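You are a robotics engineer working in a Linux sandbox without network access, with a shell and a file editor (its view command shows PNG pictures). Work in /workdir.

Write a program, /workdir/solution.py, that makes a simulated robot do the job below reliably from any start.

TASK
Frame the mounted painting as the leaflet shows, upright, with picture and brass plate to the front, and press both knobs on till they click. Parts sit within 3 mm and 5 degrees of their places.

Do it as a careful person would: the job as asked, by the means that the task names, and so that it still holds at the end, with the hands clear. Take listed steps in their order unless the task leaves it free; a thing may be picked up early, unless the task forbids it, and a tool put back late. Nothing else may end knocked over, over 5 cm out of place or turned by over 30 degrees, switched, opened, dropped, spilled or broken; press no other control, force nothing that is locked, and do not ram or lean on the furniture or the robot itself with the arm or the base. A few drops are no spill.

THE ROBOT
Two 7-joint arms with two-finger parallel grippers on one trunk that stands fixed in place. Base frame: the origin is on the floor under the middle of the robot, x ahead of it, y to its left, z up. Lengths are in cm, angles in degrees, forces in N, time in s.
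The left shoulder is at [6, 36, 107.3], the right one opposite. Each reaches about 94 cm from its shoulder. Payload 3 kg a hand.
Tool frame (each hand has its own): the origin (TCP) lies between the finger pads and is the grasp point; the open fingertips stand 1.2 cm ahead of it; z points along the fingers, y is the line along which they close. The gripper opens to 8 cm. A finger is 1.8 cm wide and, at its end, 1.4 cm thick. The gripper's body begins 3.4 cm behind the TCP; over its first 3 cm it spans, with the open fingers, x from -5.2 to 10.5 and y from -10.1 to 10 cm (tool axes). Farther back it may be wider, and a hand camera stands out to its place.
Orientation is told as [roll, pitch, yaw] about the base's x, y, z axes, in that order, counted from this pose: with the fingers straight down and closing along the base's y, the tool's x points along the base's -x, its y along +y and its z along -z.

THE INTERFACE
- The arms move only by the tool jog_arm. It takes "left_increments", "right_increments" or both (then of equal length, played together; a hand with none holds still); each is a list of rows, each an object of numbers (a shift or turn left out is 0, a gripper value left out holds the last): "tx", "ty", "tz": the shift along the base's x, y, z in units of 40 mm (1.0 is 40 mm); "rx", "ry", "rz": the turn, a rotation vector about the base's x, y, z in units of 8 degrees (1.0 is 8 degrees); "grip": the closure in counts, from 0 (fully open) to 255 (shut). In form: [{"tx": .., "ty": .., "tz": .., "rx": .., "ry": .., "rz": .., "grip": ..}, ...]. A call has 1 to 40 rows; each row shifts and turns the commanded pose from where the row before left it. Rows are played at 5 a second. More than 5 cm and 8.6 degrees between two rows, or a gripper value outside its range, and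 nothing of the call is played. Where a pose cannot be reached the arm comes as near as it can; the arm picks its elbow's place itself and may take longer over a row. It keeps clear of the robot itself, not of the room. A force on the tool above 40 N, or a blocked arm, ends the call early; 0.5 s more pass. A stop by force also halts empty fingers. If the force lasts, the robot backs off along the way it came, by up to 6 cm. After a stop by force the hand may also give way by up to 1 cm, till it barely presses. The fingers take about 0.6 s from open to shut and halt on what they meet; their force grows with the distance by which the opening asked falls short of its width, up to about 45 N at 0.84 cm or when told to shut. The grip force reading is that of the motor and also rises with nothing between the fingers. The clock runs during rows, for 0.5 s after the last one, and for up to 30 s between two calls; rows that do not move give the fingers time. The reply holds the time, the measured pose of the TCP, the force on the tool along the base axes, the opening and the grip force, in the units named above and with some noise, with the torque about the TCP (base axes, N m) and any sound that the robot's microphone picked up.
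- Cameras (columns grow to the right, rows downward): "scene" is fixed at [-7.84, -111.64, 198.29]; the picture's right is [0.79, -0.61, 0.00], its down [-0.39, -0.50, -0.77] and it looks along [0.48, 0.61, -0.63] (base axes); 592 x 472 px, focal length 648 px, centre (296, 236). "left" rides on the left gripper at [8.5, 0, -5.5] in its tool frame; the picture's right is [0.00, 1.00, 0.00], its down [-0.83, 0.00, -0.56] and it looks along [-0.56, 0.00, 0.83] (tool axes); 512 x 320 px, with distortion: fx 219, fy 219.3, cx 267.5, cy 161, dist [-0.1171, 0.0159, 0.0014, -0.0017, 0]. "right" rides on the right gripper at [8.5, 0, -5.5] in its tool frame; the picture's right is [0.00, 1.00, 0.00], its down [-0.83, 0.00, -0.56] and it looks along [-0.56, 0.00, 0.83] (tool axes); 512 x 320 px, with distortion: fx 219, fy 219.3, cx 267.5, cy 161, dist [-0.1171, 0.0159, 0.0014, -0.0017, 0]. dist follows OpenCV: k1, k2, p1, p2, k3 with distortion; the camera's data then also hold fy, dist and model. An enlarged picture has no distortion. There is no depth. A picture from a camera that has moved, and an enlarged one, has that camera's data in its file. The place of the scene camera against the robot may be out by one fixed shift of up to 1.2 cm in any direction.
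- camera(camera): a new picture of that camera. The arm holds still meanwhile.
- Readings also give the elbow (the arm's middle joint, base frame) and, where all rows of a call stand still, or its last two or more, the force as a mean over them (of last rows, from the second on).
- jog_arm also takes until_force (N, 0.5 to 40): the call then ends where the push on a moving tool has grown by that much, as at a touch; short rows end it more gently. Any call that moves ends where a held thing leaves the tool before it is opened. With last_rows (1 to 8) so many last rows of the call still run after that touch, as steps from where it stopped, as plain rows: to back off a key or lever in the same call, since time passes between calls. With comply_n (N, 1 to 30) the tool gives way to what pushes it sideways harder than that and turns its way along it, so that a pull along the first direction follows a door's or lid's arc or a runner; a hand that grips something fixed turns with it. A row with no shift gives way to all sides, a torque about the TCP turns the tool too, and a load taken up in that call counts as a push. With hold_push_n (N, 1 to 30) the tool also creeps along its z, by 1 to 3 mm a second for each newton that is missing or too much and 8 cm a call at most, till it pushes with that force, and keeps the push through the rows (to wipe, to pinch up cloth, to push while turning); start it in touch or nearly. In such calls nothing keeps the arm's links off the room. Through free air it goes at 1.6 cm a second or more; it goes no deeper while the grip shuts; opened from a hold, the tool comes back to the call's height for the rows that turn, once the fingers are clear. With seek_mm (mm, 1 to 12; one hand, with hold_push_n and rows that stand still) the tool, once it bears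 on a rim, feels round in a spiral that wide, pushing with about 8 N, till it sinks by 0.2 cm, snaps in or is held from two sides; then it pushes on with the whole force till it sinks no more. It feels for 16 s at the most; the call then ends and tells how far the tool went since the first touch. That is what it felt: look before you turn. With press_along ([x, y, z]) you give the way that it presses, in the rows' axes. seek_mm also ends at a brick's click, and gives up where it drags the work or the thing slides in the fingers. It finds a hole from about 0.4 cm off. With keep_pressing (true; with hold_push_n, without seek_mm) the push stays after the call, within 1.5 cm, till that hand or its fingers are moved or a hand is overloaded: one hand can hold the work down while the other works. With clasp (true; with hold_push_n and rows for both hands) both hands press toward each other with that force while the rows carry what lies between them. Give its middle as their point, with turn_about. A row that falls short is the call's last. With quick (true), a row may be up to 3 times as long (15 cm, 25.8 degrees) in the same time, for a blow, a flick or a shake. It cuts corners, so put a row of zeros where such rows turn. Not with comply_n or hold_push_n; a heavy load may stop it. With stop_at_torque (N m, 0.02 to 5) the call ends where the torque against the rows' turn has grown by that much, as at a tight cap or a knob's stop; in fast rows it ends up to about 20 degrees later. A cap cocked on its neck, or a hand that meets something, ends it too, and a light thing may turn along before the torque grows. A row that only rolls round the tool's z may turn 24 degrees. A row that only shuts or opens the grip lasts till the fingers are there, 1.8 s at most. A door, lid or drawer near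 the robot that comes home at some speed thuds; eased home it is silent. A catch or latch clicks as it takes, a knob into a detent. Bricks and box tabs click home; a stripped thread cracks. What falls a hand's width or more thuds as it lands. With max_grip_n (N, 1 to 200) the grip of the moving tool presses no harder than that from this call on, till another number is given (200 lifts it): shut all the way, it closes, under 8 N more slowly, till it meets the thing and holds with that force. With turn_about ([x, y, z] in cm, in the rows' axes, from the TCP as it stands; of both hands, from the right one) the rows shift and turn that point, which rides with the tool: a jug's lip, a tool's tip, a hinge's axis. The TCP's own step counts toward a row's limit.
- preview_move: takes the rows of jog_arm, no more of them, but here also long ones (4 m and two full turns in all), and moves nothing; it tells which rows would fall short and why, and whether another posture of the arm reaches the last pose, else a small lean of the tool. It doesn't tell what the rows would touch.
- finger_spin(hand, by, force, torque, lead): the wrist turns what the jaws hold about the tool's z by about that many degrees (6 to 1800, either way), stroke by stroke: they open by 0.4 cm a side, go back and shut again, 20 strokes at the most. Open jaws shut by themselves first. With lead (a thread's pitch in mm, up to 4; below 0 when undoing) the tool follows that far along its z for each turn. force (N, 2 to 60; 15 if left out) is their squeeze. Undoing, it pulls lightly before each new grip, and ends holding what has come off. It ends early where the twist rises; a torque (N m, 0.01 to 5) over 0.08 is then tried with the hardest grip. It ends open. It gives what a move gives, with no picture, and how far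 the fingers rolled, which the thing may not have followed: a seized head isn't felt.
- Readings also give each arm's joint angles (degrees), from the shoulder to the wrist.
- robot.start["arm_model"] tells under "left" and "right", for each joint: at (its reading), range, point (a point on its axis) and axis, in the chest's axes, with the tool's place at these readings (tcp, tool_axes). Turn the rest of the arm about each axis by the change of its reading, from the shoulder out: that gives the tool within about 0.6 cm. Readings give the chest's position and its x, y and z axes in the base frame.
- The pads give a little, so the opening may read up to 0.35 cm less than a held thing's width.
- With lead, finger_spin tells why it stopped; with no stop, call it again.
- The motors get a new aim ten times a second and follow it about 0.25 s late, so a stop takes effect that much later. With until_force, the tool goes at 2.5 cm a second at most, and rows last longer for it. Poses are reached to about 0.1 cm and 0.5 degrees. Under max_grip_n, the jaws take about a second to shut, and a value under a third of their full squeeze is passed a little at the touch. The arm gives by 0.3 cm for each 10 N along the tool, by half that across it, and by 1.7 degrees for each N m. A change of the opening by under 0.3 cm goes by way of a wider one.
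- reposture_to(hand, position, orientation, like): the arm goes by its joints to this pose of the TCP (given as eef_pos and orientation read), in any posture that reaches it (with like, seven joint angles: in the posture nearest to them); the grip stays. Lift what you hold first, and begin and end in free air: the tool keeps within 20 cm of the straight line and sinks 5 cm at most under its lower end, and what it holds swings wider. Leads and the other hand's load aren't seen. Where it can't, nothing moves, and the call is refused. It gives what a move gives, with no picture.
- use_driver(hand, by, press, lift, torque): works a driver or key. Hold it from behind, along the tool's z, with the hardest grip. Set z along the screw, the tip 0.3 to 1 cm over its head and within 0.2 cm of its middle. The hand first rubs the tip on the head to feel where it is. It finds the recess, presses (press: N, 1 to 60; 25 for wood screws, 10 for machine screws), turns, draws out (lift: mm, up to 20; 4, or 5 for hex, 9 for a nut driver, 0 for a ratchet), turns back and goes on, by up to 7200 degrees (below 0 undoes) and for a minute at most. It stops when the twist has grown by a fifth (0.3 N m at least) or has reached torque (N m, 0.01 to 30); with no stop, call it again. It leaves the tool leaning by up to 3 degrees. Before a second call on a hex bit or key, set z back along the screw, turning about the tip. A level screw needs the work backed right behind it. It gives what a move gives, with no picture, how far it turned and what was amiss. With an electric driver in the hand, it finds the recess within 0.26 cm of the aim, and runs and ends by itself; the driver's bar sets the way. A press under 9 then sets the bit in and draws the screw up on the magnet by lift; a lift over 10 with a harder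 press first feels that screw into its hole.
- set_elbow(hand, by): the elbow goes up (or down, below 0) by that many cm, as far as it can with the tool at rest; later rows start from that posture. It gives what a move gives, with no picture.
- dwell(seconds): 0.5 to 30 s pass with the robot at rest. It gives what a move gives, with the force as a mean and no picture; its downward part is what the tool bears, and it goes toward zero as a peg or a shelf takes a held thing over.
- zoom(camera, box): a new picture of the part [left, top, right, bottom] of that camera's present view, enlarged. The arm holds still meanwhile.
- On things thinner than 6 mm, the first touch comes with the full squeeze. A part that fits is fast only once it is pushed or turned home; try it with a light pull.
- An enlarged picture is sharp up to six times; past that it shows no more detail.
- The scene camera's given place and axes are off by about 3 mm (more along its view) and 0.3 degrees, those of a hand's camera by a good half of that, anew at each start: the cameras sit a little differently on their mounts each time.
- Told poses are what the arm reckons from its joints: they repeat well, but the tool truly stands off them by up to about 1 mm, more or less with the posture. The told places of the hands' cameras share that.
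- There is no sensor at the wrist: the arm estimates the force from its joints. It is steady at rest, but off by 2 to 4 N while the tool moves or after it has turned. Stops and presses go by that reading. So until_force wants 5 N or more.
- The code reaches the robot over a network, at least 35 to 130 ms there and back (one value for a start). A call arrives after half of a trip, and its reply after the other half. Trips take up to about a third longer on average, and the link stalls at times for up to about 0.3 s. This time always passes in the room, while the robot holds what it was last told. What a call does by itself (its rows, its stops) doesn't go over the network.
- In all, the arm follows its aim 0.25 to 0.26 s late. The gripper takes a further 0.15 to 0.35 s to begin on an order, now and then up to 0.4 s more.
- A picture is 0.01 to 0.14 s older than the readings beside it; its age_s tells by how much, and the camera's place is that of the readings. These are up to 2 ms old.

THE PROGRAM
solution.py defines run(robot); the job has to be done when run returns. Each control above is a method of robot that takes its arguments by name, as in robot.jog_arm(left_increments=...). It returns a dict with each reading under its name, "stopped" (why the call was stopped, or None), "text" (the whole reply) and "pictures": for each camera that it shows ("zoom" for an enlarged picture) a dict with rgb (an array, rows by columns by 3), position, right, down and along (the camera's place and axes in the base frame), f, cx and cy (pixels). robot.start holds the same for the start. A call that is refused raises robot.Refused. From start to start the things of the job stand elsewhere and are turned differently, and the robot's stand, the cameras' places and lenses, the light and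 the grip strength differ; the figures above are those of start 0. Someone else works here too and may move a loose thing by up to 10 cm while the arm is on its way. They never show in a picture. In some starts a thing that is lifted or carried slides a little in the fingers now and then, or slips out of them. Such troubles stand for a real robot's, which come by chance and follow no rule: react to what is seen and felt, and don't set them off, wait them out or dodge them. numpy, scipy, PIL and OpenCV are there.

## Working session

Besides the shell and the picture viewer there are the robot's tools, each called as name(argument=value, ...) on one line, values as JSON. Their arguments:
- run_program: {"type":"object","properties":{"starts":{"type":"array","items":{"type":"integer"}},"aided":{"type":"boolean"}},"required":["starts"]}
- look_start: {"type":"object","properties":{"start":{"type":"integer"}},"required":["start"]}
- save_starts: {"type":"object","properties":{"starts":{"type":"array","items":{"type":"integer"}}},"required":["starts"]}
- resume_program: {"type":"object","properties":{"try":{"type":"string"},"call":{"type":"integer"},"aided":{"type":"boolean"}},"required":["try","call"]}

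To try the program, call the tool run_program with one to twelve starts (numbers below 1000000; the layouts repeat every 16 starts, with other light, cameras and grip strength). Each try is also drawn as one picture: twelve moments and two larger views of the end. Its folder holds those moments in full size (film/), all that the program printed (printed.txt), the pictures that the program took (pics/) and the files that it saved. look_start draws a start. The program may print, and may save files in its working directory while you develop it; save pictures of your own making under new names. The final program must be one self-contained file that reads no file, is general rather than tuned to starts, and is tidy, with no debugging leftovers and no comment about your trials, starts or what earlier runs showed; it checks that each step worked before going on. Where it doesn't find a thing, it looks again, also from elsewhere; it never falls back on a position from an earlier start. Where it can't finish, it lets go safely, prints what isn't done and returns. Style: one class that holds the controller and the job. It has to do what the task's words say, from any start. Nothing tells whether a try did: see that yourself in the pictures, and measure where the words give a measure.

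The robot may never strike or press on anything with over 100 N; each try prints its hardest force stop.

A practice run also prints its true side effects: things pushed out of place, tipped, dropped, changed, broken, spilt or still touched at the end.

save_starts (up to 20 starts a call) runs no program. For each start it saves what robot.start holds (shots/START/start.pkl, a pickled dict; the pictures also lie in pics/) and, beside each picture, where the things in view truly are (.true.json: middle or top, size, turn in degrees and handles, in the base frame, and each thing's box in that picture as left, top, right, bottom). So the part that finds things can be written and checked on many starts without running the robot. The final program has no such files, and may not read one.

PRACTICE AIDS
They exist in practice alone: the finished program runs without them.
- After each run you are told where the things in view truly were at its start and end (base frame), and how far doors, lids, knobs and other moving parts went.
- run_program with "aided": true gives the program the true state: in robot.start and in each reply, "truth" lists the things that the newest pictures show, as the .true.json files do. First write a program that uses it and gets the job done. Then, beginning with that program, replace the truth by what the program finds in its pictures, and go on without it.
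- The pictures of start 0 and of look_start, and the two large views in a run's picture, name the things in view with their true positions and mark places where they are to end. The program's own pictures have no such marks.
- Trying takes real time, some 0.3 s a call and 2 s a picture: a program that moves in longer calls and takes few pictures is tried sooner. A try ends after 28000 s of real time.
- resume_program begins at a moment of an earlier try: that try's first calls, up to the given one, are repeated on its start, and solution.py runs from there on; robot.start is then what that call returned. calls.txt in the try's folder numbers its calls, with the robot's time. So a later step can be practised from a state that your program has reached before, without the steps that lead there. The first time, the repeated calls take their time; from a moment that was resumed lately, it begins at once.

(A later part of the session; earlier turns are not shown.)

run_program(starts=[135,136,137,138,139,140,141,142,143,144,145,146])

```text
start 135: the program ran to its end; ended at 847 s after 606 calls; force stops 0; side effects: none; picture: runs/050_start135/film.png
truly, at the start (base frame, cm): frame plinth middle [82.9, -15.2, 76.2], turned -115.0 degrees; grooved post middle [75.9, -0.7, 76.6], turned -90.0 degrees; grooved post middle [70.6, -33.5, 76.6], turned -79.0 degrees; clear pane middle [66.0, -50.2, 84.5], turned -93.0 degrees; window mount middle [72.4, 15.2, 84.5], turned -124.0 degrees; mounted painting middle [93.0, -38.6, 84.5], turned -68.0 degrees; backing board middle [85.1, 7.3, 84.5], turned -77.0 degrees; top rail middle [60.6, -18.6, 75.7], turned -82.0 degrees; brass knob middle [71.2, -11.0, 76.1], turned -69.0 degrees; brass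 knob middle [70.8, -21.2, 76.1], turned -82.0 degrees; slotted block middle [72.3, 15.3, 76.3], turned -124.0 degrees; slotted block middle [66.1, -50.2, 76.3], turned -93.0 degrees; slotted block middle [84.9, 7.3, 76.3], turned -77.0 degrees
truly, at the end (base frame, cm): frame plinth middle [64.6, -6.1, 76.2], turned -92.0 degrees; grooved post middle [64.4, -13.0, 86.6], turned 88.0 degrees; grooved post middle [64.9, 0.8, 86.6], turned -92.0 degrees; clear pane middle [63.6, -6.0, 86.3], turned -92.0 degrees; window mount middle [64.3, -6.1, 86.3], turned -92.0 degrees; mounted painting middle [65.0, -6.1, 86.3], turned -92.0 degrees; backing board middle [65.6, -6.1, 86.3], turned -92.0 degrees; top rail middle [64.6, -6.1, 96.0], turned -92.0 degrees; brass knob middle [64.9, 0.8, 97.8], turned 41.0 degrees; brass knob middle [64.4, -13.0, 97.8], turned -54.0 degrees
The painting is framed.

start 136: the program ran to its end; ended at 1114 s after 735 calls; force stops 0; side effects: none; picture: runs/050_start136/film.png
truly, at the start (base frame, cm): frame plinth middle [79.6, -14.7, 76.2], turned -106.0 degrees; grooved post middle [77.2, -0.6, 76.6], turned -89.0 degrees; grooved post middle [70.0, -30.9, 76.6], turned -87.0 degrees; clear pane middle [65.1, -42.4, 84.5], turned -126.0 degrees; window mount middle [66.5, 22.0, 84.5], turned -88.0 degrees; mounted painting middle [82.5, -43.1, 84.5], turned -92.0 degrees; backing board middle [84.8, 8.9, 84.5], turned -66.0 degrees; top rail middle [60.1, -17.3, 75.7], turned -92.0 degrees; brass knob middle [67.9, -8.2, 76.1], turned -119.0 degrees; brass knob middle [68.1, -15.3, 76.1], turned -82.0 degrees; slotted block middle [66.4, 22.0, 76.3], turned -88.0 degrees; slotted block middle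 [65.3, -42.4, 76.3], turned -126.0 degrees; slotted block middle [84.7, 8.8, 76.3], turned -66.0 degrees
truly, at the end (base frame, cm): frame plinth middle [65.0, -6.2, 76.2], turned -91.0 degrees; grooved post middle [65.2, 0.7, 86.6], turned -91.0 degrees; grooved post middle [65.0, -13.1, 86.6], turned 89.0 degrees; clear pane middle [64.0, -6.1, 86.3], turned -91.0 degrees; window mount middle [64.7, -6.2, 86.3], turned -91.0 degrees; mounted painting middle [65.3, -6.2, 86.3], turned -91.0 degrees; backing board middle [66.0, -6.2, 86.3], turned -91.0 degrees; top rail middle [65.1, -6.1, 96.0], turned -91.0 degrees; brass knob middle [65.2, 0.7, 97.8], turned -31.0 degrees; brass knob middle [65.0, -13.1, 97.8], turned 9.0 degrees
Setback: the post slipped out of the left hand.
Setback: the mount didn't stay where it was slid to.
Setback: the post is not where it was.
The painting is framed.

start 137: the program ran to its end; ended at 991 s after 666 calls; force stops 0; side effects: none; picture: runs/050_start137/film.png
truly, at the start (base frame, cm): frame plinth middle [77.6, -15.4, 76.2], turned -85.0 degrees; grooved post middle [67.5, 1.0, 76.6], turned -97.0 degrees; grooved post middle [75.2, -29.8, 76.6], turned -91.0 degrees; clear pane middle [70.4, -48.6, 84.5], turned -53.0 degrees; window mount middle [69.0, 19.4, 84.5], turned -75.0 degrees; mounted painting middle [83.3, -44.0, 84.5], turned -122.0 degrees; backing board middle [87.5, 7.1, 84.5], turned -95.0 degrees; top rail middle [59.9, -22.8, 75.7], turned -88.0 degrees; brass knob middle [65.5, -11.2, 76.1], turned -83.0 degrees; brass knob middle [65.8, -23.3, 76.1], turned -106.0 degrees; slotted block middle [68.9, 19.4, 76.3], turned -75.0 degrees; slotted block middle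 [70.6, -48.5, 76.3], turned -53.0 degrees; slotted block middle [87.4, 7.1, 76.3], turned -95.0 degrees; slotted block middle [83.2, -43.9, 76.3], turned -122.0 degrees
truly, at the end (base frame, cm): frame plinth middle [64.7, -6.3, 76.2], turned -89.0 degrees; grooved post middle [64.6, 0.6, 86.6], turned -89.0 degrees; grooved post middle [64.8, -13.3, 86.6], turned 91.0 degrees; clear pane middle [63.7, -6.3, 86.3], turned -89.0 degrees; window mount middle [64.3, -6.3, 86.3], turned -89.0 degrees; mounted painting middle [65.0, -6.3, 86.3], turned -89.0 degrees; backing board middle [65.7, -6.3, 86.3], turned -89.0 degrees; top rail middle [64.7, -6.4, 96.0], turned -89.0 degrees; brass knob middle [64.6, 0.6, 97.8], turned 9.0 degrees; brass knob middle [64.8, -13.3, 97.8], turned -137.0 degrees
Setback: the post is not where it was.
Setback: the knob slipped out of the right hand.
The painting is framed.

start 138: the program ran to its end; ended at 912 s after 597 calls; force stops 0; side effects: none; picture: runs/050_start138/film.png
truly, at the start (base frame, cm): frame plinth middle [79.0, -18.9, 76.2], turned -83.0 degrees; grooved post middle [72.3, -1.0, 76.6], turned -108.0 degrees; grooved post middle [76.8, -32.8, 76.6], turned -89.0 degrees; clear pane middle [80.0, -55.6, 84.5], turned -81.0 degrees; window mount middle [67.6, 11.1, 84.5], turned -64.0 degrees; mounted painting middle [86.2, -41.9, 84.5], turned -109.0 degrees; backing board middle [91.1, 5.6, 84.5], turned -119.0 degrees; top rail middle [59.8, -15.9, 75.7], turned -95.0 degrees; brass knob middle [69.9, -8.6, 76.1], turned -89.0 degrees; brass knob middle [68.1, -24.8, 76.1], turned -78.0 degrees; slotted block middle [67.4, 11.0, 76.3], turned -64.0 degrees; slotted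 block middle [91.0, 5.6, 76.3], turned -119.0 degrees
truly, at the end (base frame, cm): frame plinth middle [64.2, -7.0, 76.2], turned -90.0 degrees; grooved post middle [64.2, -13.9, 86.6], turned 90.0 degrees; grooved post middle [64.2, -0.1, 86.6], turned -90.0 degrees; clear pane middle [63.2, -7.0, 86.3], turned -90.0 degrees; window mount middle [63.8, -7.0, 86.3], turned -90.0 degrees; mounted painting middle [64.5, -7.0, 86.3], turned -90.0 degrees; backing board middle [65.1, -7.0, 86.3], turned -90.0 degrees; top rail middle [64.2, -7.0, 96.0], turned -90.0 degrees; brass knob middle [64.2, -13.9, 97.8], turned -73.0 degrees; brass knob middle [64.2, -0.1, 97.8], turned 14.0 degrees
Setback: the knob slipped out of the right hand.
The painting is framed.

start 139: the program ran to its end; ended at 898 s after 647 calls; force stops 0; side effects: none; picture: runs/050_start139/film.png
truly, at the start (base frame, cm): frame plinth middle [78.0, -14.3, 76.2], turned -94.0 degrees; grooved post middle [75.9, -0.7, 76.6], turned -90.0 degrees; grooved post middle [69.2, -33.6, 76.6], turned -89.0 degrees; clear pane middle [68.8, -49.5, 84.5], turned -111.0 degrees; window mount middle [74.1, 17.2, 84.5], turned -104.0 degrees; mounted painting middle [88.2, -43.5, 84.5], turned -80.0 degrees; backing board middle [87.6, 6.6, 84.5], turned -74.0 degrees; top rail middle [62.8, -15.3, 75.7], turned -98.0 degrees; brass knob middle [69.7, -8.6, 76.1], turned -77.0 degrees; brass knob middle [68.7, -17.1, 76.1], turned -101.0 degrees; slotted block middle [74.0, 17.2, 76.3], turned -104.0 degrees; slotted block middle [69.0, -49.5, 76.3], turned -111.0 degrees; slotted block middle [87.5, 6.6, 76.3], turned -74.0 degrees; slotted block middle [88.0,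 -43.5, 76.3], turned -80.0 degrees
truly, at the end (base frame, cm): frame plinth middle [64.0, -6.3, 76.2], turned -90.0 degrees; grooved post middle [63.9, 0.6, 86.6], turned -89.0 degrees; grooved post middle [64.0, -13.2, 86.6], turned 90.0 degrees; clear pane middle [63.0, -6.3, 86.3], turned -89.0 degrees; window mount middle [63.7, -6.3, 86.3], turned -89.0 degrees; mounted painting middle [64.3, -6.2, 86.3], turned -90.0 degrees; backing board middle [64.9, -6.2, 86.3], turned -89.0 degrees; top rail middle [64.0, -6.3, 96.0], turned -89.0 degrees; brass knob middle [63.9, 0.6, 97.8], turned 35.0 degrees; brass knob middle [64.0, -13.2, 97.8], turned -133.0 degrees
The painting is framed.

start 140: the program ran to its end; ended at 998 s after 683 calls; force stops 0; side effects: none; picture: runs/050_start140/film.png
truly, at the start (base frame, cm): frame plinth middle [79.6, -15.2, 76.2], turned -99.0 degrees; grooved post middle [68.3, 1.8, 76.6], turned -75.0 degrees; grooved post middle [69.4, -29.8, 76.6], turned -91.0 degrees; clear pane middle [68.1, -43.0, 84.5], turned -116.0 degrees; window mount middle [78.0, 17.4, 84.5], turned -81.0 degrees; mounted painting middle [85.7, -42.2, 84.5], turned -72.0 degrees; backing board middle [90.2, 9.2, 84.5], turned -73.0 degrees; top rail middle [60.6, -12.9, 75.7], turned -90.0 degrees; brass knob middle [66.8, -9.2, 76.1], turned -91.0 degrees; brass knob middle [70.8, -11.4, 76.1], turned -83.0 degrees; slotted block middle [68.3, -43.1, 76.3], turned -116.0 degrees; slotted block middle [77.8, 17.3, 76.3], turned -81.0 degrees
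truly, at the end (base frame, cm): frame plinth middle [64.4, -6.1, 76.2], turned -91.0 degrees; grooved post middle [64.4, 0.8, 86.6], turned -91.0 degrees; grooved post middle [64.3, -13.0, 86.6], turned 90.0 degrees; clear pane middle [63.4, -6.0, 86.3], turned -91.0 degrees; window mount middle [64.1, -6.1, 86.3], turned -90.0 degrees; mounted painting middle [64.7, -6.1, 86.3], turned -90.0 degrees; backing board middle [65.3, -6.1, 86.3], turned -90.0 degrees; top rail middle [64.3, -6.1, 96.0], turned -90.0 degrees; brass knob middle [64.4, 0.8, 97.8], turned -89.0 degrees; brass knob middle [64.3, -13.0, 97.8], turned 11.0 degrees
Setback: the fingers missed the rail.
The painting is framed.

start 141: the program ran to its end; ended at 1044 s after 756 calls; force stops 0; side effects: none; picture: runs/050_start141/film.png
truly, at the start (base frame, cm): frame plinth middle [82.6, -18.5, 76.2], turned -87.0 degrees; grooved post middle [67.8, 0.1, 76.6], turned -88.0 degrees; grooved post middle [75.9, -32.7, 76.6], turned -90.0 degrees; clear pane middle [76.5, -42.7, 84.5], turned -69.0 degrees; window mount middle [71.0, 17.9, 84.5], turned -128.0 degrees; mounted painting middle [87.4, -41.6, 84.5], turned -112.0 degrees; backing board middle [83.7, 10.2, 84.5], turned -88.0 degrees; top rail middle [61.7, -17.3, 75.7], turned -104.0 degrees; brass knob middle [72.3, -10.8, 76.1], turned -98.0 degrees; brass knob middle [70.9, -24.9, 76.1], turned -121.0 degrees; slotted block middle [70.9, 18.0, 76.3], turned -128.0 degrees; slotted block middle [83.5, 10.2, 76.3], turned -88.0 degrees
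truly, at the end (base frame, cm): frame plinth middle [64.3, -6.1, 76.2], turned -91.0 degrees; grooved post middle [64.4, 0.9, 86.6], turned -91.0 degrees; grooved post middle [64.2, -13.0, 86.6], turned 89.0 degrees; clear pane middle [63.3, -6.0, 86.3], turned -91.0 degrees; window mount middle [64.0, -6.0, 86.3], turned -91.0 degrees; mounted painting middle [64.7, -6.0, 86.3], turned -91.0 degrees; backing board middle [65.3, -6.0, 86.3], turned -91.0 degrees; top rail middle [64.2, -6.1, 96.0], turned -91.0 degrees; brass knob middle [64.2, -13.0, 97.8], turned -41.0 degrees; brass knob middle [64.4, 0.9, 97.8], turned -32.0 degrees
Setback: the knob doesn't lie as it seemed to.
Setback: the rail won't go in.
The painting is framed.

start 142: the program ran to its end; ended at 972 s after 668 calls; force stops 0; side effects: none; picture: runs/050_start142/film.png
truly, at the start (base frame, cm): frame plinth middle [83.1, -14.8, 76.2], turned -107.0 degrees; grooved post middle [74.9, -0.7, 76.6], turned -90.0 degrees; grooved post middle [71.5, -32.1, 76.6], turned -104.0 degrees; clear pane middle [70.2, -43.4, 84.5], turned -60.0 degrees; window mount middle [70.4, 11.2, 84.5], turned -68.0 degrees; mounted painting middle [94.5, -41.1, 84.5], turned -85.0 degrees; backing board middle [83.4, 6.7, 84.5], turned -66.0 degrees; top rail middle [60.6, -17.0, 75.7], turned -84.0 degrees; brass knob middle [66.3, -10.8, 76.1], turned -87.0 degrees; brass knob middle [69.8, -23.6, 76.1], turned -58.0 degrees; slotted block middle [70.2, 11.1, 76.3], turned -68.0 degrees; slotted block middle [83.3, 6.7, 76.3], turned -66.0 degrees; slotted block middle [70.4, -43.3, 76.3], turned -60.0 degrees
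truly, at the end (base frame, cm): frame plinth middle [64.4, -6.3, 76.2], turned -90.0 degrees; grooved post middle [64.4, 0.6, 86.6], turned -90.0 degrees; grooved post middle [64.5, -13.2, 86.6], turned 90.0 degrees; clear pane middle [63.5, -6.3, 86.3], turned -90.0 degrees; window mount middle [64.1, -6.3, 86.3], turned -90.0 degrees; mounted painting middle [64.8, -6.3, 86.3], turned -90.0 degrees; backing board middle [65.4, -6.3, 86.3], turned -90.0 degrees; top rail middle [64.4, -6.3, 96.0], turned -90.0 degrees; brass knob middle [64.4, 0.6, 97.8], turned -55.0 degrees; brass knob middle [64.5, -13.2, 97.8], turned -117.0 degrees
Setback: the rail is not where it was.
The painting is framed.

start 143: the program ran to its end; ended at 1141 s after 762 calls; force stops 0; side effects: none; picture: runs/050_start143/film.png
truly, at the start (base frame, cm): frame plinth middle [77.2, -16.1, 76.2], turned -86.0 degrees; grooved post middle [74.2, 3.5, 76.6], turned -87.0 degrees; grooved post middle [68.7, -31.6, 76.6], turned -89.0 degrees; clear pane middle [72.9, -51.6, 84.5], turned -101.0 degrees; window mount middle [73.7, 16.2, 84.5], turned -55.0 degrees; mounted painting middle [83.5, -44.6, 84.5], turned -115.0 degrees; backing board middle [92.3, 8.6, 84.5], turned -80.0 degrees; top rail middle [61.0, -16.4, 75.7], turned -97.0 degrees; brass knob middle [69.1, -9.5, 76.1], turned -71.0 degrees; brass knob middle [68.3, -17.9, 76.1], turned -85.0 degrees; slotted block middle [73.5, 16.1, 76.3], turned -55.0 degrees; slotted block middle [73.0, -51.6, 76.3], turned -101.0 degrees; slotted block middle [92.2, 8.5, 76.3], turned -80.0 degrees; slotted block middle [83.3, -44.6, 76.3], turned -115.0 degrees
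truly, at the end (base frame, cm): frame plinth middle [64.9, -6.8, 76.2], turned -93.0 degrees; grooved post middle [64.6, -13.7, 86.6], turned 87.0 degrees; grooved post middle [65.2, 0.1, 86.6], turned -92.0 degrees; clear pane middle [63.9, -6.8, 86.3], turned -93.0 degrees; window mount middle [64.6, -6.8, 86.3], turned -93.0 degrees; mounted painting middle [65.2, -6.9, 86.3], turned -93.0 degrees; backing board middle [65.9, -6.9, 86.3], turned -93.0 degrees; top rail middle [64.9, -6.9, 96.0], turned -92.0 degrees; brass knob middle [64.6, -13.7, 97.8], turned -37.0 degrees; brass knob middle [65.2, 0.1, 97.8], turned 4.0 degrees
Setback: the rail slipped out of the right hand.
Setback: the rail is not where it was.
Setback: the rail is not where it was.
Setback: the rail is not where it was.
Setback: the rail lay on something.
The painting is framed.

start 144: the program ran to its end; ended at 1012 s after 671 calls; force stops 0; side effects: none; picture: runs/050_start144/film.png
truly, at the start (base frame, cm): frame plinth middle [83.1, -18.1, 76.2], turned -72.0 degrees; grooved post middle [82.2, -0.5, 76.6], turned -97.0 degrees; grooved post middle [75.9, -32.7, 76.6], turned -90.0 degrees; clear pane middle [68.7, -47.7, 84.5], turned -103.0 degrees; window mount middle [74.9, 18.5, 84.5], turned -85.0 degrees; mounted painting middle [84.6, -40.3, 84.5], turned -90.0 degrees; backing board middle [89.9, 10.3, 84.5], turned -100.0 degrees; top rail middle [61.5, -14.6, 75.7], turned -101.0 degrees; brass knob middle [68.2, -11.0, 76.1], turned -82.0 degrees; brass knob middle [72.3, -21.7, 76.1], turned -74.0 degrees; slotted block middle [74.7, 18.5, 76.3], turned -85.0 degrees
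truly, at the end (base frame, cm): frame plinth middle [65.2, -6.4, 76.2], turned -88.0 degrees; grooved post middle [65.0, 0.6, 86.6], turned -88.0 degrees; grooved post middle [65.5, -13.3, 86.6], turned 92.0 degrees; clear pane middle [64.2, -6.4, 86.3], turned -88.0 degrees; window mount middle [64.9, -6.3, 86.3], turned -88.0 degrees; mounted painting middle [65.5, -6.3, 86.3], turned -88.0 degrees; backing board middle [66.2, -6.4, 86.3], turned -88.0 degrees; top rail middle [65.2, -6.4, 96.0], turned -88.0 degrees; brass knob middle [65.0, 0.6, 97.8], turned 78.0 degrees; brass knob middle [65.5, -13.3, 97.8], turned -131.0 degrees
Setback: the knob slipped out of the right hand.
The painting is framed.

start 145: the program ran to its end; ended at 910 s after 626 calls; force stops 0; side effects: none; picture: runs/050_start145/film.png
truly, at the start (base frame, cm): frame plinth middle [77.9, -19.0, 76.2], turned -92.0 degrees; grooved post middle [70.6, 2.7, 76.6], turned -117.0 degrees; grooved post middle [71.7, -36.6, 76.6], turned -98.0 degrees; clear pane middle [76.4, -55.0, 84.5], turned -93.0 degrees; window mount middle [72.0, 16.9, 84.5], turned -65.0 degrees; mounted painting middle [91.5, -26.3, 84.5], turned -99.0 degrees; backing board middle [86.8, 10.1, 84.5], turned -97.0 degrees; top rail middle [62.9, -14.8, 75.7], turned -94.0 degrees; brass knob middle [68.3, -11.7, 76.1], turned -103.0 degrees; brass knob middle [69.9, -17.0, 76.1], turned -98.0 degrees; slotted block middle [71.8, 16.8, 76.3], turned -65.0 degrees; slotted block middle [86.6, 10.1, 76.3], turned -97.0 degrees
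truly, at the end (base frame, cm): frame plinth middle [64.2, -6.0, 76.2], turned -90.0 degrees; grooved post middle [64.2, 0.9, 86.6], turned -90.0 degrees; grooved post middle [64.2, -12.9, 86.6], turned 90.0 degrees; clear pane middle [63.2, -6.0, 86.3], turned -90.0 degrees; window mount middle [63.9, -6.0, 86.3], turned -90.0 degrees; mounted painting middle [64.5, -6.0, 86.3], turned -90.0 degrees; backing board middle [65.2, -6.0, 86.3], turned -90.0 degrees; top rail middle [64.3, -6.1, 96.0], turned -90.0 degrees; brass knob middle [64.2, 0.9, 97.8], turned -13.0 degrees; brass knob middle [64.2, -12.9, 97.8], turned -28.0 degrees
The painting is framed.

start 146: the program ran to its end; ended at 1011 s after 674 calls; force stops 0; side effects: none; picture: runs/050_start146/film.png
truly, at the start (base frame, cm): frame plinth middle [80.0, -16.7, 76.2], turned -103.0 degrees; grooved post middle [76.3, -1.7, 76.6], turned -88.0 degrees; grooved post middle [77.9, -33.1, 76.6], turned -97.0 degrees; clear pane middle [67.9, -46.3, 84.5], turned -112.0 degrees; window mount middle [67.1, 13.9, 84.5], turned -93.0 degrees; mounted painting middle [84.1, -45.2, 84.5], turned -67.0 degrees; backing board middle [87.5, 6.7, 84.5], turned -96.0 degrees; top rail middle [60.4, -17.6, 75.7], turned -104.0 degrees; brass knob middle [70.6, -6.9, 76.1], turned -87.0 degrees; brass knob middle [67.7, -12.8, 76.1], turned -61.0 degrees; slotted block middle [66.9, 13.9, 76.3], turned -93.0 degrees; slotted block middle [87.4, 6.8, 76.3], turned -96.0 degrees; slotted block middle [68.1, -46.3, 76.3], turned -112.0 degrees; slotted block middle [84.0, -45.3, 76.3], turned -67.0 degrees
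truly, at the end (base frame, cm): frame plinth middle [64.3, -6.0, 76.2], turned -90.0 degrees; grooved post middle [64.3, -12.9, 86.6], turned 90.0 degrees; grooved post middle [64.4, 1.0, 86.6], turned -90.0 degrees; clear pane middle [63.4, -5.9, 86.3], turned -90.0 degrees; window mount middle [64.0, -5.9, 86.3], turned -90.0 degrees; mounted painting middle [64.7, -5.9, 86.3], turned -90.0 degrees; backing board middle [65.4, -6.0, 86.3], turned -90.0 degrees; top rail middle [64.3, -5.9, 96.0], turned -90.0 degrees; brass knob middle [64.4, 1.0, 97.8], turned -174.0 degrees; brass knob middle [64.3, -12.9, 97.8], turned 41.0 degrees
Setback: the fingers missed the knob.
Setback: the knob doesn't lie as it seemed to.
The painting is framed.
```

```bash
cd /workdir/runs; ls 050_start135 050_start135/film; ls 050_start135/pics | tail -12; grep -c -i "click\|snap" 050_start1*/calls.txt | head -3; md5sum 050_start135/solution.py ../solution.py; python3 - <<'E'
import glob,cv2,numpy as np
ims=[]
for k in range(135,147):
    fs=sorted(glob.glob(f'050_start{k}/pics/*zoom*.png'))
    im=cv2.imread(fs[-5]); im=cv2.resize(im,(480,300)); cv2.putText(im,str(k),(6,22),0,0.7,(255,255,255),2); ims.append(im)
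cv2.imwrite('/tmp/ends.png',np.vstack([np.hstack(ims[i:i+4]) for i in (0,4,8)]))
E
```

```text
050_start135:
calls.txt
film
film.png
pics
printed.txt
solution.py

050_start135/film:
00_0s.png
01_58s.png
02_82s.png
03_119s.png
04_150s.png
05_212s.png
06_268s.png
07_371s.png
08_458s.png
09_634s.png
10_745s.png
11_847s.png
642_zoom.json
642_zoom.png
651_zoom.json
651_zoom.png
652_zoom.json
652_zoom.png
653_zoom.json
653_zoom.png
654_zoom.json
654_zoom.png
655_zoom.json
655_zoom.png
050_start135/calls.txt:0
050_start136/calls.txt:0
050_start137/calls.txt:0
e0ecbfaf689fb54bf11d8a7a149aab0f  050_start135/solution.py
e0ecbfaf689fb54bf11d8a7a149aab0f  ../solution.py
```

View /tmp/ends.png

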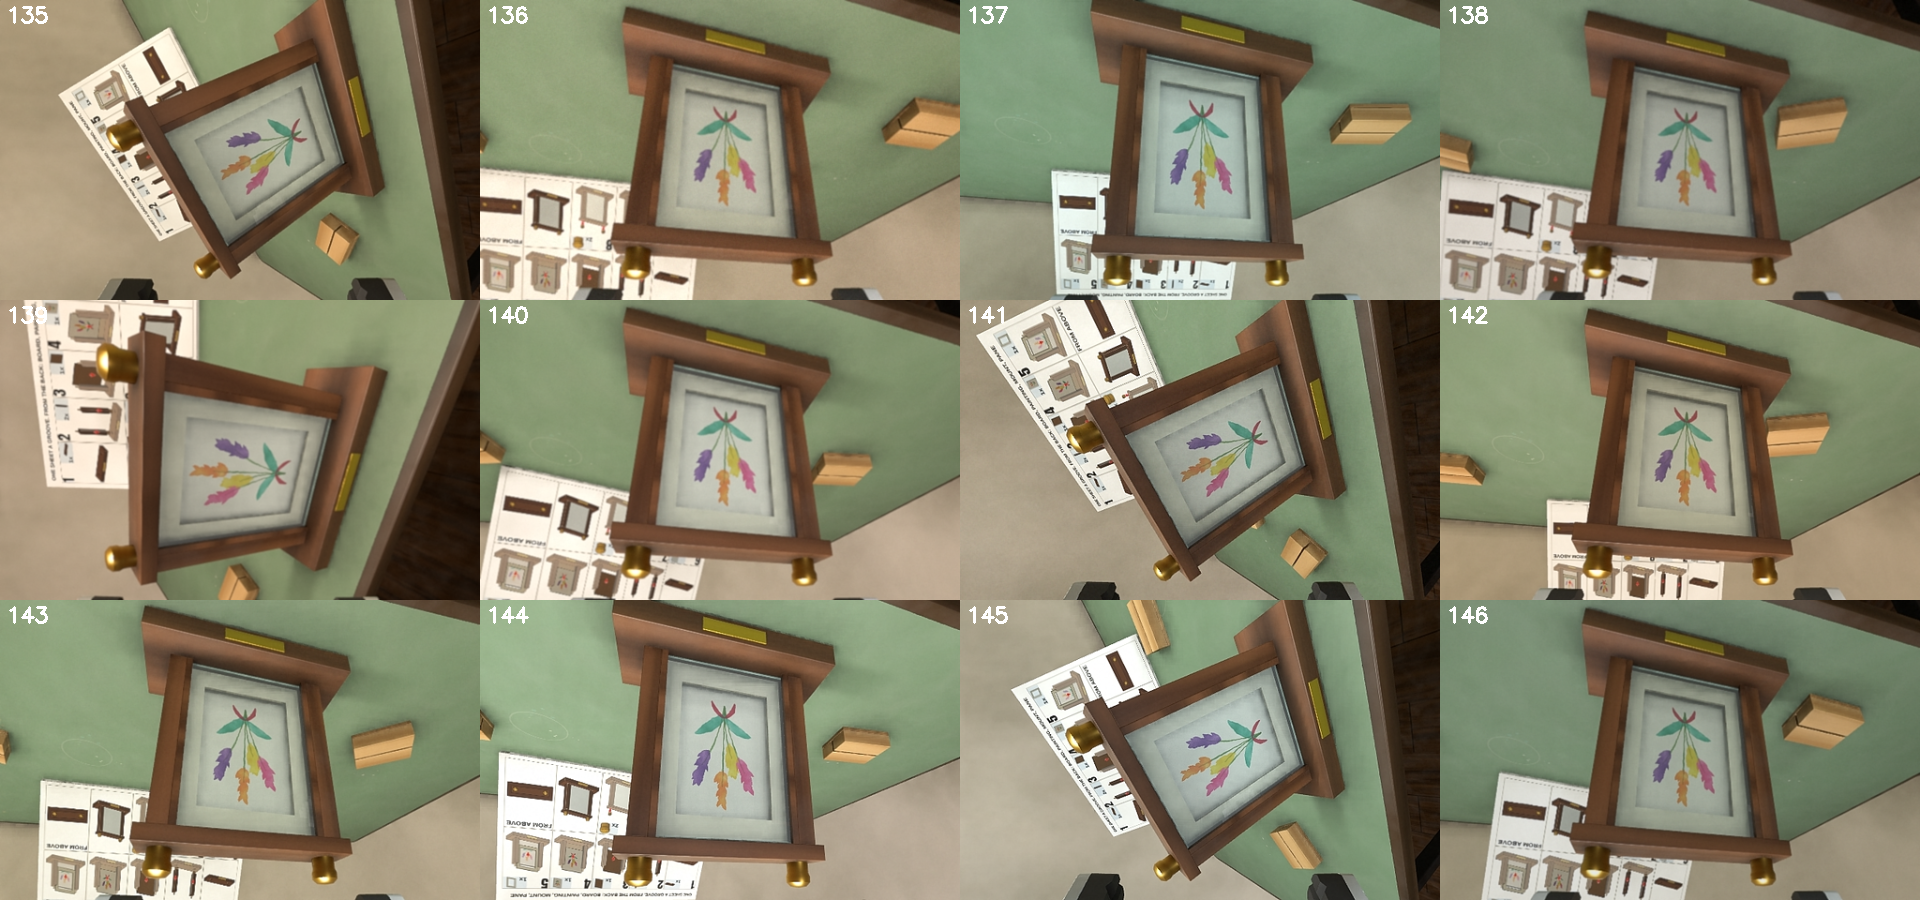

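View /workdir/runs/050_start143/film.png

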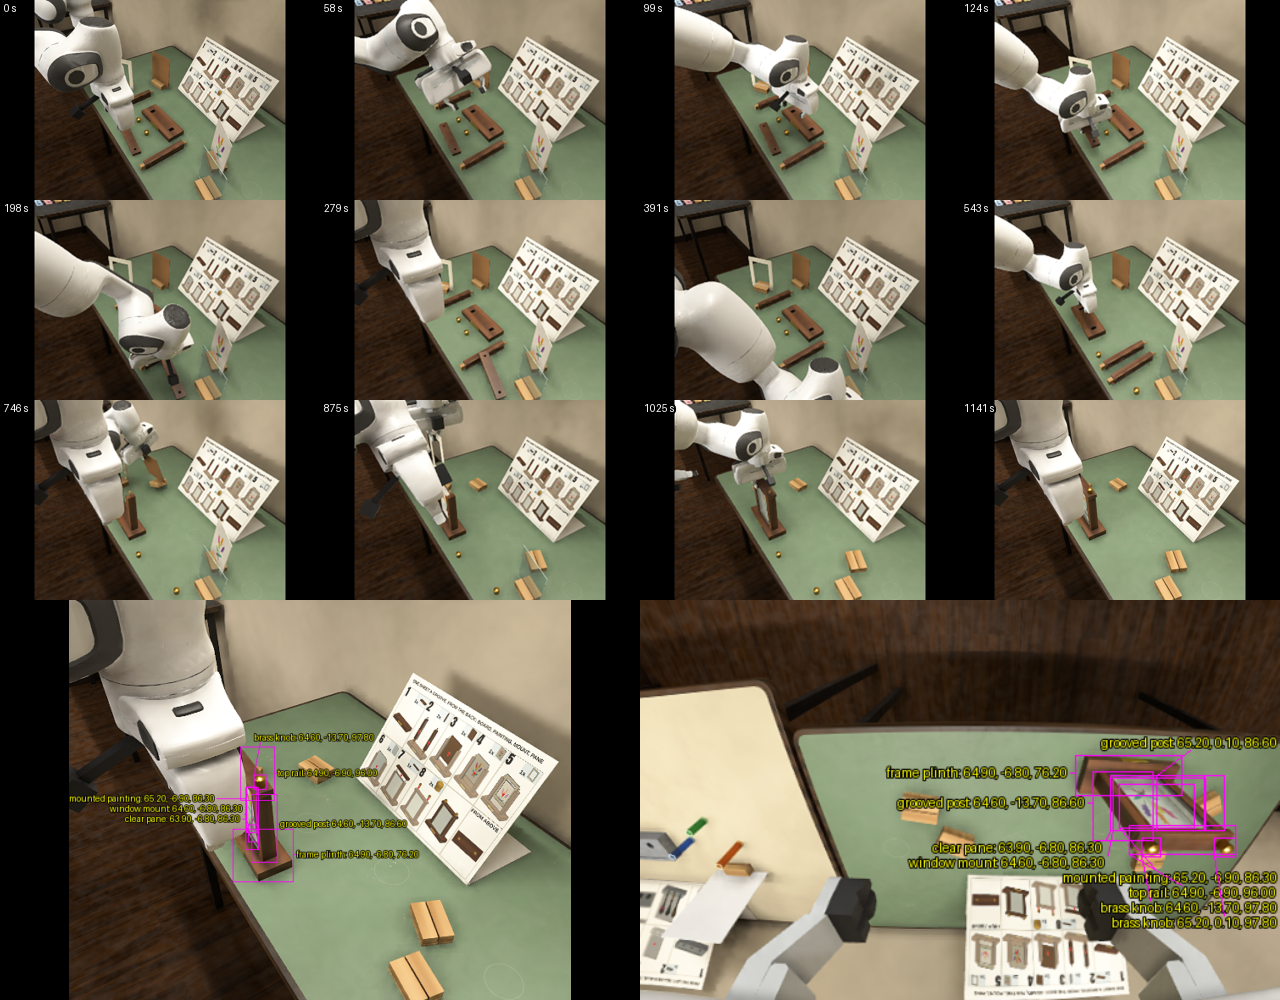

